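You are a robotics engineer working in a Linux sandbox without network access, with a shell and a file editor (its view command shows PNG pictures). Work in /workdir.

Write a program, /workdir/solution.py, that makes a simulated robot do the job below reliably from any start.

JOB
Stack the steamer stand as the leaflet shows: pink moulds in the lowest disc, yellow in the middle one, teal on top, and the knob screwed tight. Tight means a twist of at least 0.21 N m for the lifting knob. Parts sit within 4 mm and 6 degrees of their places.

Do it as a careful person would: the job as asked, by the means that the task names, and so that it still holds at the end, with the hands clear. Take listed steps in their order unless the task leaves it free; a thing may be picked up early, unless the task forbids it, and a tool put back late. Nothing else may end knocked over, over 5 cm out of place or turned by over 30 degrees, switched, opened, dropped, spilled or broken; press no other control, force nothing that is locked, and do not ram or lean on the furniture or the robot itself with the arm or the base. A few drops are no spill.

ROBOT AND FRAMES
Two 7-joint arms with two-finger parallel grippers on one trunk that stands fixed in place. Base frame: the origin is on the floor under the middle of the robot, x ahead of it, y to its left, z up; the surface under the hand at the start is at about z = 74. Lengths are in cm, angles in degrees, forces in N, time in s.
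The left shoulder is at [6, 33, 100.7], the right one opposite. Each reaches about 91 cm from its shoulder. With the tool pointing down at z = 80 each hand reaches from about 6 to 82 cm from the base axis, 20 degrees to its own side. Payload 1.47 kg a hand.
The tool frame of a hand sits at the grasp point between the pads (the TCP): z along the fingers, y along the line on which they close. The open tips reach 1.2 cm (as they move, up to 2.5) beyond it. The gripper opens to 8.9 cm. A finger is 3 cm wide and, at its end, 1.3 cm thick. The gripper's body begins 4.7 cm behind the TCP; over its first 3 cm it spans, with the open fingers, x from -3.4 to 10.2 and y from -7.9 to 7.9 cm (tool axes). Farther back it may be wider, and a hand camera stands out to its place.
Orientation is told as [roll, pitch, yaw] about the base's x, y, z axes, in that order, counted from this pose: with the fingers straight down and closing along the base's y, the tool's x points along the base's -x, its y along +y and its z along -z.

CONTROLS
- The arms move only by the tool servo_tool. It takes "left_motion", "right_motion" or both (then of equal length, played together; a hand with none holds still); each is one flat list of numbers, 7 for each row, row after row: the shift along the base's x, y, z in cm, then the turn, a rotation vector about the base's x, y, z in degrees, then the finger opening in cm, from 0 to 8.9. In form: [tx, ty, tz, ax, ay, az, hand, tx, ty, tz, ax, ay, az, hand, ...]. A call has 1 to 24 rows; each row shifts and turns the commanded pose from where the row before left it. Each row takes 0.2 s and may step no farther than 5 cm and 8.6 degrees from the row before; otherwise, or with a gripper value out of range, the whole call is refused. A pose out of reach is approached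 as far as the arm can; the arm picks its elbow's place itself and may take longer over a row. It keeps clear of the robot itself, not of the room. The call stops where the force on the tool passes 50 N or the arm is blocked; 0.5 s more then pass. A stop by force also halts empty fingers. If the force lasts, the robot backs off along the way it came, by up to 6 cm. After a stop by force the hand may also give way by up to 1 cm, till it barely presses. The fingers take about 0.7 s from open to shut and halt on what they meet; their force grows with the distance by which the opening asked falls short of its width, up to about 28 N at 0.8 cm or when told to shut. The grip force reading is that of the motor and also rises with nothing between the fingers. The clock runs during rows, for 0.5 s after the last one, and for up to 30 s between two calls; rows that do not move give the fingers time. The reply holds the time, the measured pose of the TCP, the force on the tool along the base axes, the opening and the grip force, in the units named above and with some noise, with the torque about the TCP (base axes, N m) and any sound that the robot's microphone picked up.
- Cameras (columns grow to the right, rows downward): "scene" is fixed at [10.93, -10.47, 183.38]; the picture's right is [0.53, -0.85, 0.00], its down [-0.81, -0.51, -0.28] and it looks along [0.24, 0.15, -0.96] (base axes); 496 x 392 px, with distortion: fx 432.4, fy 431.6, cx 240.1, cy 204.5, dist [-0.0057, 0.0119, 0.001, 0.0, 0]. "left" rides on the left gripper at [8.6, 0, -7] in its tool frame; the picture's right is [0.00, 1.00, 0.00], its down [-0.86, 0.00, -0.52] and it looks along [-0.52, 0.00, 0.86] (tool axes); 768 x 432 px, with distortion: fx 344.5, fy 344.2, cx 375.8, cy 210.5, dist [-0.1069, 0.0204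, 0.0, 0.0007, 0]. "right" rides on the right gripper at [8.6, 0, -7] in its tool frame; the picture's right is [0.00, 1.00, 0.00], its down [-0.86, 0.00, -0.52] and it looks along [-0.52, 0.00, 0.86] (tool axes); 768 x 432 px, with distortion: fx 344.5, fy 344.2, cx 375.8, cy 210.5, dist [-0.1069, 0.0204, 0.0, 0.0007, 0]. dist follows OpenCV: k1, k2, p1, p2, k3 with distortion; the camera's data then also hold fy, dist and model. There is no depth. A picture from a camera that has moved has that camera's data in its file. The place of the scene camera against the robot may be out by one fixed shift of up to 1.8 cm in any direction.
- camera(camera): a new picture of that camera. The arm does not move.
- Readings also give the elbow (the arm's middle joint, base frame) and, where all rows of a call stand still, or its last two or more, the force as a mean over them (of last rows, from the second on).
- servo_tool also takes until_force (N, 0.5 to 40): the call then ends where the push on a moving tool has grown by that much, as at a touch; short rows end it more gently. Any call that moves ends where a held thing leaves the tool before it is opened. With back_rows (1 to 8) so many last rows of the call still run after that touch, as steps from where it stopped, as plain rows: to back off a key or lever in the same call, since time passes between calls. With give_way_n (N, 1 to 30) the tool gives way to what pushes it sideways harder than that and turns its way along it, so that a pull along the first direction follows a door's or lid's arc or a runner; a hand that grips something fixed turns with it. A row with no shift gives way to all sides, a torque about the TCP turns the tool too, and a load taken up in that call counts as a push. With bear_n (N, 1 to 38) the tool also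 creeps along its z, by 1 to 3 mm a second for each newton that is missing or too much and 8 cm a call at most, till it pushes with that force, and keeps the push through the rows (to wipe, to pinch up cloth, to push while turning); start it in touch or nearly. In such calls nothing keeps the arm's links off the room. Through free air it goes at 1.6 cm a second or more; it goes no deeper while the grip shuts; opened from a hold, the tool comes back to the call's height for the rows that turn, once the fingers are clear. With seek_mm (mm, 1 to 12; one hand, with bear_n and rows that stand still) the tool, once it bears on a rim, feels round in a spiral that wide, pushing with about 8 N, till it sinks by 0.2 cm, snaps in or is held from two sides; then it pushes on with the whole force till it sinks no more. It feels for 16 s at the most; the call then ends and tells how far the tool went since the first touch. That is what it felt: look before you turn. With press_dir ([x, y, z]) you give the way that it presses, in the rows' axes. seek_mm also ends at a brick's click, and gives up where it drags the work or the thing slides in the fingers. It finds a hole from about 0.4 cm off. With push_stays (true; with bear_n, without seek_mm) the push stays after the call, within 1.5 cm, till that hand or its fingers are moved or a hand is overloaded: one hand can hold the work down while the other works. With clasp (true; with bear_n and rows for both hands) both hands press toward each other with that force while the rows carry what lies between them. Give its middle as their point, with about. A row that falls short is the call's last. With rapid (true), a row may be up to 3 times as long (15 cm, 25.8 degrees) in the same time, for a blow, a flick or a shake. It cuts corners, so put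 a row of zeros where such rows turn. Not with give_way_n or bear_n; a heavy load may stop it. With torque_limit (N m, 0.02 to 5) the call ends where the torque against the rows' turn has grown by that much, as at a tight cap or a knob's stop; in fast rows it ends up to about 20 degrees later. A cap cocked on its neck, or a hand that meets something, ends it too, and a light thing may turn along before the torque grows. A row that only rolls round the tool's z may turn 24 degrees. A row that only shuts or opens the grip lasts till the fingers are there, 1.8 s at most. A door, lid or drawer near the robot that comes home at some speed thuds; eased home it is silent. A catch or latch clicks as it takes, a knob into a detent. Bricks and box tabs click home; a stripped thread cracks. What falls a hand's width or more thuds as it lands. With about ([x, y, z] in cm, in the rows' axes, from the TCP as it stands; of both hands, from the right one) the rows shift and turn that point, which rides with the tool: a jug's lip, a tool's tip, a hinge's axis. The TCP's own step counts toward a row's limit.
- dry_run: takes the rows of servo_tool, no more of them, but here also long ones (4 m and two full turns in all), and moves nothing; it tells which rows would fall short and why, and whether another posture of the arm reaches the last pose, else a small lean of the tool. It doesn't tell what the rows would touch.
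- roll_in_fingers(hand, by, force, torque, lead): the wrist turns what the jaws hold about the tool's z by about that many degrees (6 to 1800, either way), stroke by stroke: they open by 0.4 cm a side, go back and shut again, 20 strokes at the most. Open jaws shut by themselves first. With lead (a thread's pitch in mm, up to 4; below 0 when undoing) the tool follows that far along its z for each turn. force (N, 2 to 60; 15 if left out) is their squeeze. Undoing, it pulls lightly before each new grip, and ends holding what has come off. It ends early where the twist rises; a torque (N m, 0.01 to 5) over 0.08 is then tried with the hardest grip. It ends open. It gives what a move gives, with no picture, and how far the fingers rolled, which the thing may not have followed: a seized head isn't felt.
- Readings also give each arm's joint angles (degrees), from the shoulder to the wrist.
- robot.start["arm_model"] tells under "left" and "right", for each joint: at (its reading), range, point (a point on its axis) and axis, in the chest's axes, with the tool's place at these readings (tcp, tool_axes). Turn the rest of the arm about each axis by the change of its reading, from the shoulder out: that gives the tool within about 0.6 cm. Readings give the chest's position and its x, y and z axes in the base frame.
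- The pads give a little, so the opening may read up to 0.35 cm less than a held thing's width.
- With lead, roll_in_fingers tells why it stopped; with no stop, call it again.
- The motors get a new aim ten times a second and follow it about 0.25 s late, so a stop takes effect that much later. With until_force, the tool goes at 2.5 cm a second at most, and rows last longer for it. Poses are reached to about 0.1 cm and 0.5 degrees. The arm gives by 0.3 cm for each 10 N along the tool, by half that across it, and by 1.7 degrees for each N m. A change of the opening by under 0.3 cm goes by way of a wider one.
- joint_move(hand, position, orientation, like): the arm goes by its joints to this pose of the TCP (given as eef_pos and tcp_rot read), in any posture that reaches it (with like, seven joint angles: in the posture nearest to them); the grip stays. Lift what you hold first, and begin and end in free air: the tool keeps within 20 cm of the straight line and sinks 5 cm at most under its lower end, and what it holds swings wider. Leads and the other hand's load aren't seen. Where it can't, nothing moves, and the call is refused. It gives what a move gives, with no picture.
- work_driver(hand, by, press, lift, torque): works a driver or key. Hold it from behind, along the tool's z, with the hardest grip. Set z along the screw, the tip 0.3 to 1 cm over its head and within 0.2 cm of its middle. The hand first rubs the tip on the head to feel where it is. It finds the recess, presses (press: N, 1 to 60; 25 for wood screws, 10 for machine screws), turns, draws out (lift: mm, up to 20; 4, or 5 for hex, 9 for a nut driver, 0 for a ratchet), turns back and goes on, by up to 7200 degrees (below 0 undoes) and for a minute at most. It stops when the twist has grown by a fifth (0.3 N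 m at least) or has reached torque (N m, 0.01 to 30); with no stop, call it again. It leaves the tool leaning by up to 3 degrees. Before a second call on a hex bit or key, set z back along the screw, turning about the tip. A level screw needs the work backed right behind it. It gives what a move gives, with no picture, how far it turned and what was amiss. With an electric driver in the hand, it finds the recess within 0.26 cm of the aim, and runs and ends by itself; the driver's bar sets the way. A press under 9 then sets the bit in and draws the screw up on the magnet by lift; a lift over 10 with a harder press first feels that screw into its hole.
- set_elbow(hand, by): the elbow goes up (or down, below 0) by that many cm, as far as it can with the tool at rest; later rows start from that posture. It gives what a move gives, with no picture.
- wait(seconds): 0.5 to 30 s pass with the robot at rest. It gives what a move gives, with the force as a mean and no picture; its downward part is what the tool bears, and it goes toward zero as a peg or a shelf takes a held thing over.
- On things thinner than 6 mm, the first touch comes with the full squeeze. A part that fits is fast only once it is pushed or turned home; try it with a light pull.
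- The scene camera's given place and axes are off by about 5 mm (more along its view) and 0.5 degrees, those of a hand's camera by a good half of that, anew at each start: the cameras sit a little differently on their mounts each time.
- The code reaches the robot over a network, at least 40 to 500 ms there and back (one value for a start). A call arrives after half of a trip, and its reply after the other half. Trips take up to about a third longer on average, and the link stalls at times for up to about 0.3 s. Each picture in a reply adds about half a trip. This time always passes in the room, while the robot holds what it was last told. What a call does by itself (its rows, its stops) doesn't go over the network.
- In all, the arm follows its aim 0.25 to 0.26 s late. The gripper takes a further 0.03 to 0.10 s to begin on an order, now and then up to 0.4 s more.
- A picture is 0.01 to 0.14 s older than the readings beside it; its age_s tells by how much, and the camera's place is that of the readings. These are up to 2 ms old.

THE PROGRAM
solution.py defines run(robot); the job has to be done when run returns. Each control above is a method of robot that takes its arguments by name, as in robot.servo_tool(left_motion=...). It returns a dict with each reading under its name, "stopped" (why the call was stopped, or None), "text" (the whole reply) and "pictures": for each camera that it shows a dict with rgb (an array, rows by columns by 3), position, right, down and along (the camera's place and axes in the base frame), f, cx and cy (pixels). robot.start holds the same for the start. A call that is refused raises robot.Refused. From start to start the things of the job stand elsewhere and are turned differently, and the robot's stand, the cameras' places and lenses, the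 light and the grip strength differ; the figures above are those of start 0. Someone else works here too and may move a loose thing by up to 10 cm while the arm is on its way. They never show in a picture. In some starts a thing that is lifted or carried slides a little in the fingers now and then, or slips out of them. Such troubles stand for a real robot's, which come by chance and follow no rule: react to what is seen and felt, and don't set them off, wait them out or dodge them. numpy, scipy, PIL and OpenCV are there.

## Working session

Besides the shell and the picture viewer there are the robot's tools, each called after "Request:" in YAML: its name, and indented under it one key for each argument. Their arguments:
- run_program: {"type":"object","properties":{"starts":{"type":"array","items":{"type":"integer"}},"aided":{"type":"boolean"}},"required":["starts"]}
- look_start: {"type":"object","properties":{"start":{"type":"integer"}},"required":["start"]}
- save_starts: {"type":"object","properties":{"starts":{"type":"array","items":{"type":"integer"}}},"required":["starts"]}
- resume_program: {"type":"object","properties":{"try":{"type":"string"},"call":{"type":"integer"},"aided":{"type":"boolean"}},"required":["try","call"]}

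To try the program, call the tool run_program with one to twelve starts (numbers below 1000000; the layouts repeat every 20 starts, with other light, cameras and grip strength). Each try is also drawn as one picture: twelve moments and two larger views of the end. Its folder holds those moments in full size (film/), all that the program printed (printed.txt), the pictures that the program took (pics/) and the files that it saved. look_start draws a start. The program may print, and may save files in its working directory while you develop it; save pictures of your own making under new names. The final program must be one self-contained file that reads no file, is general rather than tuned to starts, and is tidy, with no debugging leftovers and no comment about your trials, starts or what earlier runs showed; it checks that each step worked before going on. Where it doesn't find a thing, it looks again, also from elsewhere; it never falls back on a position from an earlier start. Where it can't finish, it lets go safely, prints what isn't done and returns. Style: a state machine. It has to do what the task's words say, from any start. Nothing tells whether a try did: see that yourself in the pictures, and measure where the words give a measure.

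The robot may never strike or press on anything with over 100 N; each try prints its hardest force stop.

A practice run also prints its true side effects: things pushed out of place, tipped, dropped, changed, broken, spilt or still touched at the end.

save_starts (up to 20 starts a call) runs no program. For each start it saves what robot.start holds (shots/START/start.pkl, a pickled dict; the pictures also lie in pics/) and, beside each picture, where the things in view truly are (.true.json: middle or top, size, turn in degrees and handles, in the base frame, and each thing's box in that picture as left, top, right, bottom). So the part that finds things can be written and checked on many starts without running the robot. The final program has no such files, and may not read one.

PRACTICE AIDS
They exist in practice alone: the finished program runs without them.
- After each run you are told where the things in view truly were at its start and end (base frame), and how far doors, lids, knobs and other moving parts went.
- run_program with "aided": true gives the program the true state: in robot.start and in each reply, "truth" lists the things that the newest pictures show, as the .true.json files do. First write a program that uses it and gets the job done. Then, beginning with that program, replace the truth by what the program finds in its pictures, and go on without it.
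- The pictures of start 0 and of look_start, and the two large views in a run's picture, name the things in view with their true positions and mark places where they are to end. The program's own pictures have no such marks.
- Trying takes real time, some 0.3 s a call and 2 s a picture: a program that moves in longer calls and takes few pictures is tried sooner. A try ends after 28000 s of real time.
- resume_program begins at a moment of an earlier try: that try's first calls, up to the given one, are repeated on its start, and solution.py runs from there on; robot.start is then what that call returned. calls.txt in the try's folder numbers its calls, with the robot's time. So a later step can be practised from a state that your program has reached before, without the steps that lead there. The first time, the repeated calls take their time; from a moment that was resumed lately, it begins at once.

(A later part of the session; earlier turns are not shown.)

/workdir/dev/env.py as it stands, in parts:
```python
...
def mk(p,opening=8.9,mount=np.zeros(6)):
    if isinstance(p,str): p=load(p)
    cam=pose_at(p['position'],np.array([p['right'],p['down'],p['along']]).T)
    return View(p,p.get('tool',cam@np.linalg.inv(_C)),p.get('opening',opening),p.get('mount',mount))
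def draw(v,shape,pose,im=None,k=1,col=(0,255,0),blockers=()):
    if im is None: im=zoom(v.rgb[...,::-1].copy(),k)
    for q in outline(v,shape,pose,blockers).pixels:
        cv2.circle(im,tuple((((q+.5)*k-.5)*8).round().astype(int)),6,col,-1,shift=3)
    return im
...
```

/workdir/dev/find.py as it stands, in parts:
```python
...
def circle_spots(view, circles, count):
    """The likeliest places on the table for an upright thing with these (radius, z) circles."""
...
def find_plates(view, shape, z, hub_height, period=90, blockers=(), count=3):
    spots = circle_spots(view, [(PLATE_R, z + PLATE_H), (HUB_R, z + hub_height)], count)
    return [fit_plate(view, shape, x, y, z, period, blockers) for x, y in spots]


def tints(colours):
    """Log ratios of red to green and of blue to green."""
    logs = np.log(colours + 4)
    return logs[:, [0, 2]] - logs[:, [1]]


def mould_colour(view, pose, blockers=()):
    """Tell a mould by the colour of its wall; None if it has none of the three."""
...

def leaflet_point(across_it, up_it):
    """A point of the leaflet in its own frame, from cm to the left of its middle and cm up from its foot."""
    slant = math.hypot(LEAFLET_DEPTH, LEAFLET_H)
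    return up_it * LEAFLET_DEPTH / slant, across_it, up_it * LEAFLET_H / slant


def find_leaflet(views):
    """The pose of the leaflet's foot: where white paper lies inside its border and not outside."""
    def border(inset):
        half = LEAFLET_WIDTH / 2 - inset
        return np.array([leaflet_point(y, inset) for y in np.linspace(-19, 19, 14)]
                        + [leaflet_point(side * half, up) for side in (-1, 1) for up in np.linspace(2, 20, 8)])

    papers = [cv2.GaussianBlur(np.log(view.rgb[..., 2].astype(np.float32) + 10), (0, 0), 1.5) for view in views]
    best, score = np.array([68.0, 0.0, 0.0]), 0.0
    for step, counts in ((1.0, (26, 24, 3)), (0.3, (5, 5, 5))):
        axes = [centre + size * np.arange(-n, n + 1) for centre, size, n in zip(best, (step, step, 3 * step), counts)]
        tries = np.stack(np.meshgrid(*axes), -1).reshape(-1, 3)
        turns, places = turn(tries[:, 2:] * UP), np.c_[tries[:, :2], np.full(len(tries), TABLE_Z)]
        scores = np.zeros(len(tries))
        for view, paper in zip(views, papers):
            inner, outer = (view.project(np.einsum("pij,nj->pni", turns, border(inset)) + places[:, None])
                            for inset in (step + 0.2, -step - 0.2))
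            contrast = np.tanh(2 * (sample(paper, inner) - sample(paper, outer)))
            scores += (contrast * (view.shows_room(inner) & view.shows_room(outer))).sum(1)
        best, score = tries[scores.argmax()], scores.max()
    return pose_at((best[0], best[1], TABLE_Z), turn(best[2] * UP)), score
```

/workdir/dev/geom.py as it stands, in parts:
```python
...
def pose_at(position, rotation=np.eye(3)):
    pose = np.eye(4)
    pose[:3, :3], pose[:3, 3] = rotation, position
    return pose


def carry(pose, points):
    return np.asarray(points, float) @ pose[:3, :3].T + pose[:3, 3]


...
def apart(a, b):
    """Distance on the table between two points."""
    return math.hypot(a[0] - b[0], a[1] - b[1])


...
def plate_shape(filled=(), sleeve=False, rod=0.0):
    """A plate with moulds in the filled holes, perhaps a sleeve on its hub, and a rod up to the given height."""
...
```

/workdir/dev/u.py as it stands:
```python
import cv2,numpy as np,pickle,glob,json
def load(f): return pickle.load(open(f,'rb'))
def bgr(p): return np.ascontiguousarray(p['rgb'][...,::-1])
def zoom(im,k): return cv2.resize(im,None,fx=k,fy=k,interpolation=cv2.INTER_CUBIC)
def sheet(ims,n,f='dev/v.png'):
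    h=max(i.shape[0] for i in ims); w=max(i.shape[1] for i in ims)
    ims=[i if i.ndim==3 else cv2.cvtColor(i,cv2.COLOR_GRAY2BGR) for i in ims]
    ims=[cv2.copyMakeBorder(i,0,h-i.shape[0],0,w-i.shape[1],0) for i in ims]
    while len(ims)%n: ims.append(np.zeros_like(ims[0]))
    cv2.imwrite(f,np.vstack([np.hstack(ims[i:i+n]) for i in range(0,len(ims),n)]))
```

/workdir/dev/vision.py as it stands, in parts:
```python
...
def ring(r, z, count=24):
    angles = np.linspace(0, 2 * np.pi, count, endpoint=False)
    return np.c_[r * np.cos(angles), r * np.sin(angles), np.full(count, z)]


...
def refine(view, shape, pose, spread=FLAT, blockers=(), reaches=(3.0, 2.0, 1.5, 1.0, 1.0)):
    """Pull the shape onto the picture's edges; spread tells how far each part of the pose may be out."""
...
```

View /workdir/dev/v.png

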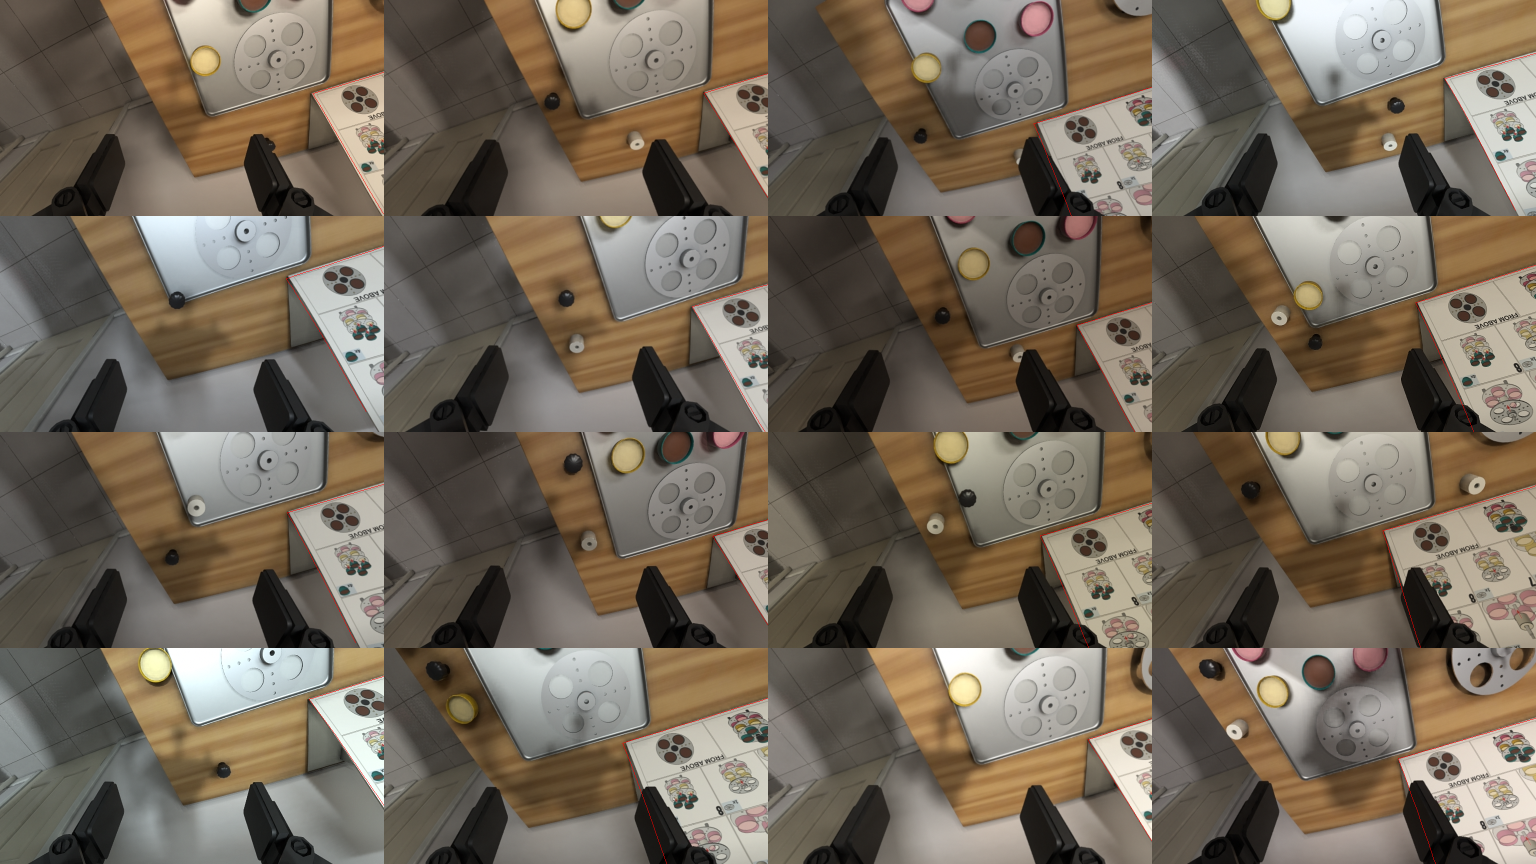

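```bash
cd /workdir && python3 - <<'E'
s=open('dev/find.py').read()
a=s.index('def tints'); b=s.index('def leaflet_point')
s=s[:a]+'''def mould_colour(view, pose, blockers):
    """Tell a mould by the colour of its wall; None if it has none of the three."""
    points = np.vstack([ring(r, z, 36) for r, z in ((2.6, 3.15), (2.56, 2.85), (2.6, 2.2))])
    logs = np.log(view.colours(carry(pose, points), blockers) + 4)
    if len(logs) < 20:
        return None
    red, blue = logs[:, 0] - logs[:, 1], logs[:, 2] - logs[:, 1]
    shares = {"pink": np.mean((red > 0.4) & (blue > -0.15)),
              "yellow": np.mean((red > -0.15) & (blue + 1.5 * red < -0.35)),
              "teal": np.mean((red < -0.25) & (blue > -0.4))}
    colour = max(shares, key=shares.get)
    return colour if shares[colour] > 0.2 else None


def brightness(view, pose, r, z, blockers):
    """How bright a ring on a part is, against the picture as a whole."""
    colours = view.colours(carry(pose, ring(r, z)), blockers)
    return float(np.median(colours) / view.level) if len(colours) > 5 else math.nan


def kind_of(view, shape, fit, blockers=()):
    """The kind of part that a fitted shape shows, if the fit is good and the colours agree."""
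    if fit.quality < (0.5 if shape is MOULD else 0.6) or fit.share < 0.4:
        return None
    if shape is MOULD:
        return mould_colour(view, fit.pose, blockers)
    top = brightness(view, fit.pose, 1.0, 3.0, blockers)
    if shape is SLEEVE:
        return "sleeve" if top > 0.5 and brightness(view, fit.pose, 0.2, 2.9, blockers) < 0.8 * top else None
    if shape is KNOB:
        return "knob" if brightness(view, fit.pose, 1.3, 2.5, blockers) < 0.45 else None
    return "disc"


@dataclass(eq=False)
class Part:
    kind: str
    pose: np.ndarray
    quality: float = 1.0

    @property
    def place(self):
        return self.pose[:3, 3]

    @property
    def radius(self):
        return KINDS[self.kind].radius

    @property
    def blocker(self):
        return self.pose, KINDS[self.kind].shape.solids


def find_parts(view, leaflet, blockers=()):
    """The loose parts that stand upright in a picture."""
    z, disc = TABLE_Z + TRAY_FLOOR / 2, KINDS["disc"].shape
    fits = [(disc, fit) for fit in find_plates(view, disc, z, HUB_H, blockers=blockers, count=2)]
    for shape, circles, count in ((MOULD, [(2.6, z + MOULD_H)], 14), (KNOB, [(1.5, z + 2.4)], 6),
                                  (SLEEVE, [(HUB_R, z + SLEEVE_H), (BORE_R, z + SLEEVE_H)], 5)):
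        fits += [(shape, refine(view, shape, pose_at((x, y, z)), FLAT, blockers))
                 for x, y in circle_spots(view, circles, count)
                 if not leaflet_hides(leaflet, view.eye, (x, y, z + 2))]
    named = [Part(kind_of(view, shape, fit, blockers), fit.pose, fit.quality)
             for shape, fit in fits if abs(fit.pose[2, 3] - z) < 0.8]
    parts = []
    for part in sorted((p for p in named if p.kind), key=lambda p: (p.kind != "disc", -p.quality)):
        if all(apart(part.place, other.place) > part.radius + other.radius - 1.2 for other in parts):
            parts.append(part)
    return parts


'''+s[b:]
s=s.replace('def find_leaflet','''def leaflet_hides(leaflet, eye, point):
    eye, point = carry(np.linalg.inv(leaflet), [eye, point])
    front = np.array([-LEAFLET_H, 0.0, LEAFLET_DEPTH])
    if point @ front > 0 or eye @ front < 0:
        return False
    hit = eye + (point - eye) * (eye @ front) / ((eye - point) @ front)
    return abs(hit[1]) < LEAFLET_WIDTH / 2 and hit[2] < LEAFLET_H


def find_leaflet''')
open('dev/find.py','w').write(s)
E
cat > dev/e1.py <<'E'
from env import *
import sys,collections,time
LF=load('dev/LF.pkl')
for d in sorted(glob.glob('runs/00[56]_start*'))[int(sys.argv[1])::2]:
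    T=load(d+'/start.pkl')['truth']; inv=[]; t0=time.time()
    st=[t for t in T if 'stand' in t['name']][0]['centre']
    for n in ['SL1','SR1','SL2','SR2','CL1','CR2']:
        v=mk(f'{d}/{n}.pkl')
        for p in find_parts(v,LF[d]):
            o=[q for q in inv if apart(q[0].place,p.place)<2 and q[0].kind==p.kind]
            if o: o[0].append(p)
            else: inv.append([p])
    c=collections.Counter(q[0].kind for q in inv); exp=dict(pink=4,yellow=4,teal=4,sleeve=2,disc=2,knob=1)
    print(d[-2:],round(time.time()-t0,1),{k:c[k] for k in exp if c[k]!=exp[k]},'minq %.2f'%min(max(p.quality for p in q) for q in inv),[(q[0].kind,q[0].place.round(1).tolist(),len(q),round(max(p.quality for p in q),2),round(apart(q[0].place,st),1)) for q in inv if c[q[0].kind]>exp[q[0].kind] or q[0].kind=='knob'])
E
python3 dev/e1.py 0 > /tmp/a & python3 dev/e1.py 1 > /tmp/b; wait; cat /tmp/a /tmp/b
```

```text
21 6.3 {'sleeve': 3} minq 0.69 [('sleeve', [68.9, 48.2, 74.2], 2, 0.8, 46.4), ('sleeve', [40.3, -42.8, 74.1], 1, 0.82, 49.0), ('sleeve', [40.6, -40.7, 74.1], 1, 0.82, 46.9), ('knob', [85.1, -25.0, 74.0], 1, 0.76, 42.5)]
26 6.1 {} minq 0.73 [('knob', [72.4, -52.3, 74.1], 2, 0.81, 53.7)]
20 6.0 {'yellow': 3} minq 0.76 [('knob', [62.4, -41.7, 74.2], 2, 0.89, 48.1)]
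25 6.2 {} minq 0.75 [('knob', [65.0, -43.3, 74.1], 2, 0.87, 49.3)]
28 5.9 {'pink': 3, 'disc': 1} minq 0.57 [('knob', [71.3, -46.6, 74.1], 2, 0.9, 50.6)]
31 5.9 {} minq 0.77 [('knob', [60.2, -36.5, 74.1], 2, 0.87, 42.2)]
34 5.9 {} minq 0.51 [('knob', [74.1, -35.7, 74.1], 3, 0.9, 51.0)]
36 5.8 {} minq 0.72 [('knob', [40.7, -41.9, 74.2], 1, 0.86, 49.3)]
22 6.3 {'teal': 5} minq 0.62 [('teal', [40.5, 34.3, 74.2], 1, 0.89, 33.3), ('teal', [50.6, 26.2, 74.1], 2, 0.87, 23.8), ('knob', [65.5, -44.8, 74.2], 2, 0.9, 49.8), ('teal', [51.4, -26.2, 74.3], 1, 0.78, 28.6), ('teal', [42.9, -17.3, 74.4], 2, 0.75, 20.9), ('teal', [51.1, -28.2, 74.3], 1, 0.78, 30.6)]
30 5.9 {} minq 0.51 [('knob', [71.3, -30.3, 74.1], 3, 0.82, 36.9)]
23 6.1 {} minq 0.70 [('knob', [61.7, -40.6, 74.1], 2, 0.87, 49.6)]
27 6.4 {} minq 0.76 [('knob', [70.6, -48.9, 74.1], 2, 0.95, 51.0)]
29 6.2 {} minq 0.77 [('knob', [53.5, -36.1, 74.1], 2, 0.83, 45.2)]
32 6.0 {} minq 0.73 [('knob', [51.9, -53.3, 74.1], 2, 0.88, 47.6)]
35 5.9 {'sleeve': 3} minq 0.62 [('sleeve', [62.0, 33.0, 74.2], 2, 0.91, 46.9), ('sleeve', [36.1, -59.5, 74.2], 1, 0.9, 49.8), ('knob', [43.5, -57.6, 74.1], 3, 0.9, 47.1), ('sleeve', [57.8, -35.3, 74.2], 1, 0.62, 28.1)]
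39 5.8 {} minq 0.72 [('knob', [43.4, -56.7, 74.1], 2, 0.9, 49.1)]
```

```bash
cd /workdir && cat > dev/e3.py <<'E'
from env import *
LF=load('dev/LF.pkl'); ims=[]
for d in ['runs/006_start20','runs/006_start28']:
    for n in ['SL1','SR1']:
        v=mk(f'{d}/{n}.pkl'); im=v.rgb[...,::-1].copy()
        for p in find_parts(v,LF[d]): draw(v,KINDS[p.kind].shape,p.pose,im)
        ims.append(im)
        for x,y in circle_spots(v,[(2.6,77.4)],9):
            f=refine(v,MOULD,pose_at((x,y,74.2)))
            if f.quality>0.3 and not kind_of(v,MOULD,f): print(d[-2:],n,f.pose[:3,3],round(f.quality,2),round(f.share,2),mould_colour(v,f.pose,()))
        print([(f.pose[:3,3].round(1).tolist(),round(f.quality,2)) for f in find_plates(v,plate_shape(),74.2,HUB_H,count=4)])
sheet(ims,2)
E
python3 dev/e3.py
```

```text
20 SL1 [40.4  42.59 74.22] 0.61 1.0 None
20 SL1 [44.17  7.9  74.15] 0.34 1.0 None
20 SL1 [55.42 29.32 74.28] 0.39 1.0 None
[([54.0, 31.9, 73.9], 0.9), ([56.8, 5.6, 74.4], 0.27), ([56.1, 28.7, 74.3], 0.32), ([42.3, 1.6, 75.4], 0.78)]
20 SR1 [37.8  -3.28 74.16] 0.32 1.0 None
20 SR1 [72.95 -8.59 74.18] 0.42 1.0 None
[([54.4, -26.5, 74.8], 0.9), ([35.2, -49.2, 74.3], 0.22), ([45.8, -0.3, 74.3], 0.22), ([57.4, -23.0, 74.2], 0.29)]
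28 SL1 [46.91 31.22 74.18] 0.48 1.0 pink
28 SL1 [48.15  4.14 74.2 ] 0.37 1.0 None
28 SL1 [55.85  4.58 74.2 ] 0.31 1.0 None
[([59.1, 28.3, 75.2], 0.87), ([36.3, 51.2, 74.2], 0.21), ([58.4, -5.0, 74.1], 0.24), ([53.3, -0.7, 74.4], 0.32)]
28 SR1 [56.14 -3.91 74.17] 0.33 1.0 None
28 SR1 [ 70.57 -12.12  74.17] 0.38 1.0 None
[([57.9, -23.0, 74.5], 0.89), ([63.0, -37.6, 74.3], 0.25), ([72.8, -47.0, 74.2], 0.28), ([59.4, -20.5, 74.4], 0.29)]
```

View /workdir/dev/v.png

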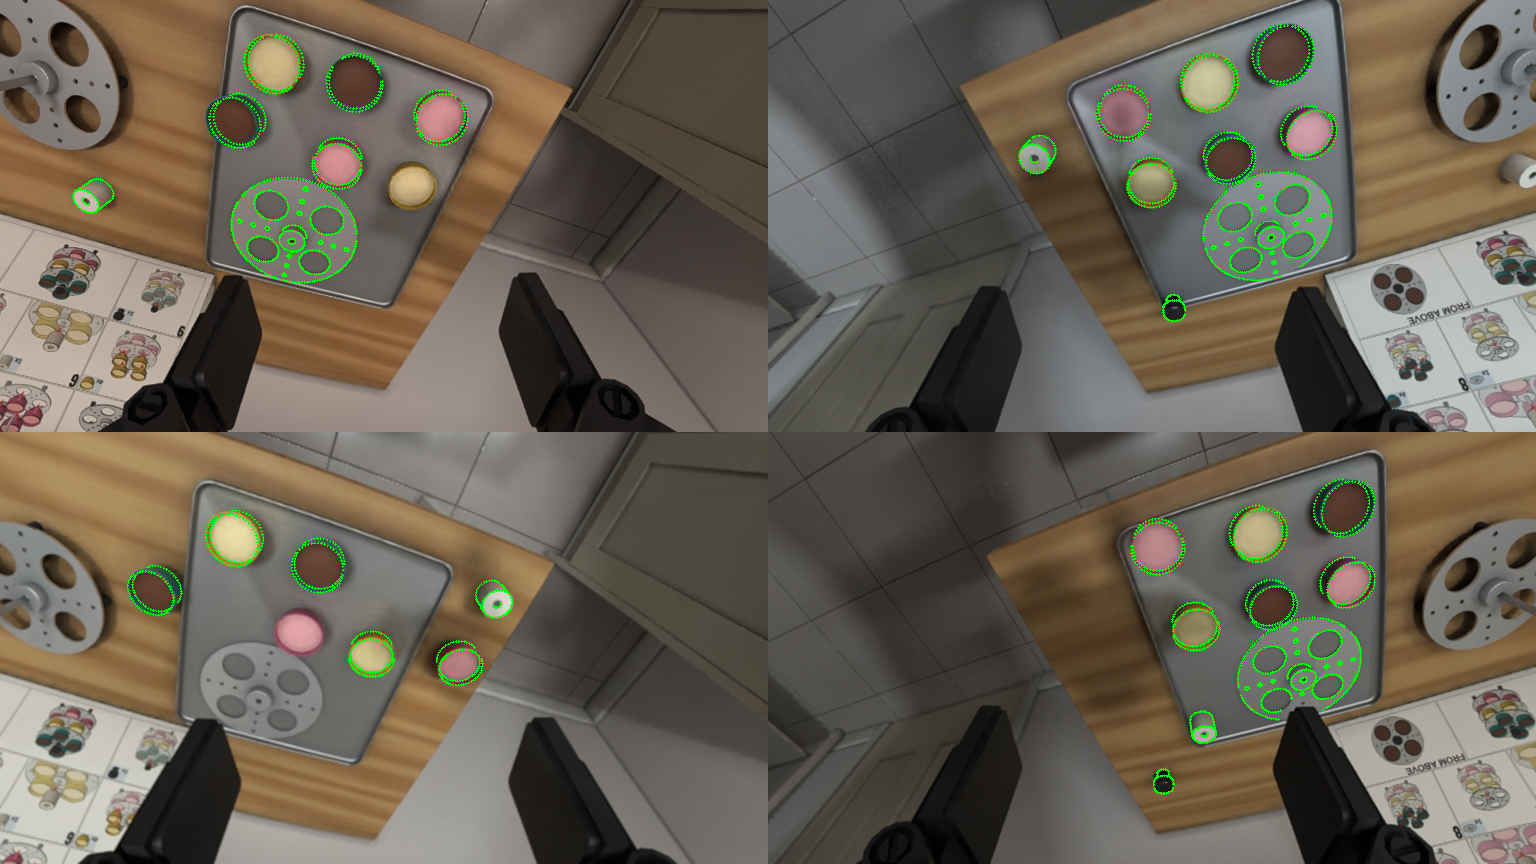

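```bash
cd /workdir && python3 - <<'E'
import json,glob,numpy as np,math
for i in range(20):
    T=[]
    for f in glob.glob(f'shots/{i}/pics/*.true.json'):
        j=json.load(open(f)); j=j if isinstance(j,list) else j.get('things',j)
        T+=j
    S={}
    for t in T: S[(t['name'],tuple(t['centre']))]=t
    st=[t for t in S.values() if 'stand' in t['name']]
    d=lambda c,s:math.hypot(c[0]-6,c[1]-33*s)
    far=[(t['name'].split()[-1 if 'mould' not in t['name'] else 0],t['centre'][:2],round(min(d(t['centre'],1),d(t['centre'],-1)))) for t in S.values() if min(d(t['centre'],1),d(t['centre'],-1))>62 and 'stand' not in t['name']]
    c=st[0]['centre'] if st else None
    print(i,c and (c[:2],round(d(c,1)),round(d(c,-1))),far)
E
```

```text
0 ([41.5, 1.6], 47, 50) []
1 ([54.2, 4.2], 56, 61) [('sleeve', [68.7, 47.7], 64), ('teal', [69.0, 14.8], 66)]
2 ([49.9, 2.4], 54, 56) [('sleeve', [64.9, 55.2], 63), ('sleeve', [81.6, -31.0], 76)]
3 ([55.0, 8.5], 55, 64) [('sleeve', [74.3, -42.7], 69)]
4 ([58.9, 11.3], 57, 69) []
5 ([57.8, 5.4], 59, 64) [('sleeve', [66.2, 48.0], 62), ('disc', [69.0, 33.7], 63), ('sleeve', [81.9, -30.1], 76), ('disc', [69.0, -21.7], 64)]
6 ([53.0, -2.2], 59, 56) [('sleeve', [71.8, 46.2], 67), ('disc', [68.5, 24.9], 63), ('sleeve', [89.2, -30.7], 83), ('disc', [68.4, -28.9], 63)]
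7 ([48.2, -3.2], 56, 52) [('sleeve', [63.9, 7.0], 63)]
8 ([52.5, 0.4], 57, 57) []
9 ([57.8, 9.0], 57, 67) [('sleeve', [73.9, 16.9], 70), ('disc', [69.0, 38.7], 63), ('sleeve', [69.9, -38.4], 64), ('disc', [69.0, -16.7], 65)]
10 ([45.9, -3.5], 54, 50) [('sleeve', [82.1, -33.5], 76)]
11 ([59.0, 5.7], 60, 66) []
12 ([51.0, -5.7], 59, 53) [('sleeve', [65.1, -13.3], 62)]
13 ([42.1, 0.6], 49, 49) []
14 ([41.7, 3.8], 46, 51) []
15 ([44.6, -10.5], 58, 45) []
16 ([60.8, 3.1], 62, 66) []
17 ([54.4, -4.5], 61, 56) [('sleeve', [69.2, -53.4], 66)]
18 ([49.0, 11.7], 48, 62) []
19 ([56.8, -9.5], 66, 56) []
```

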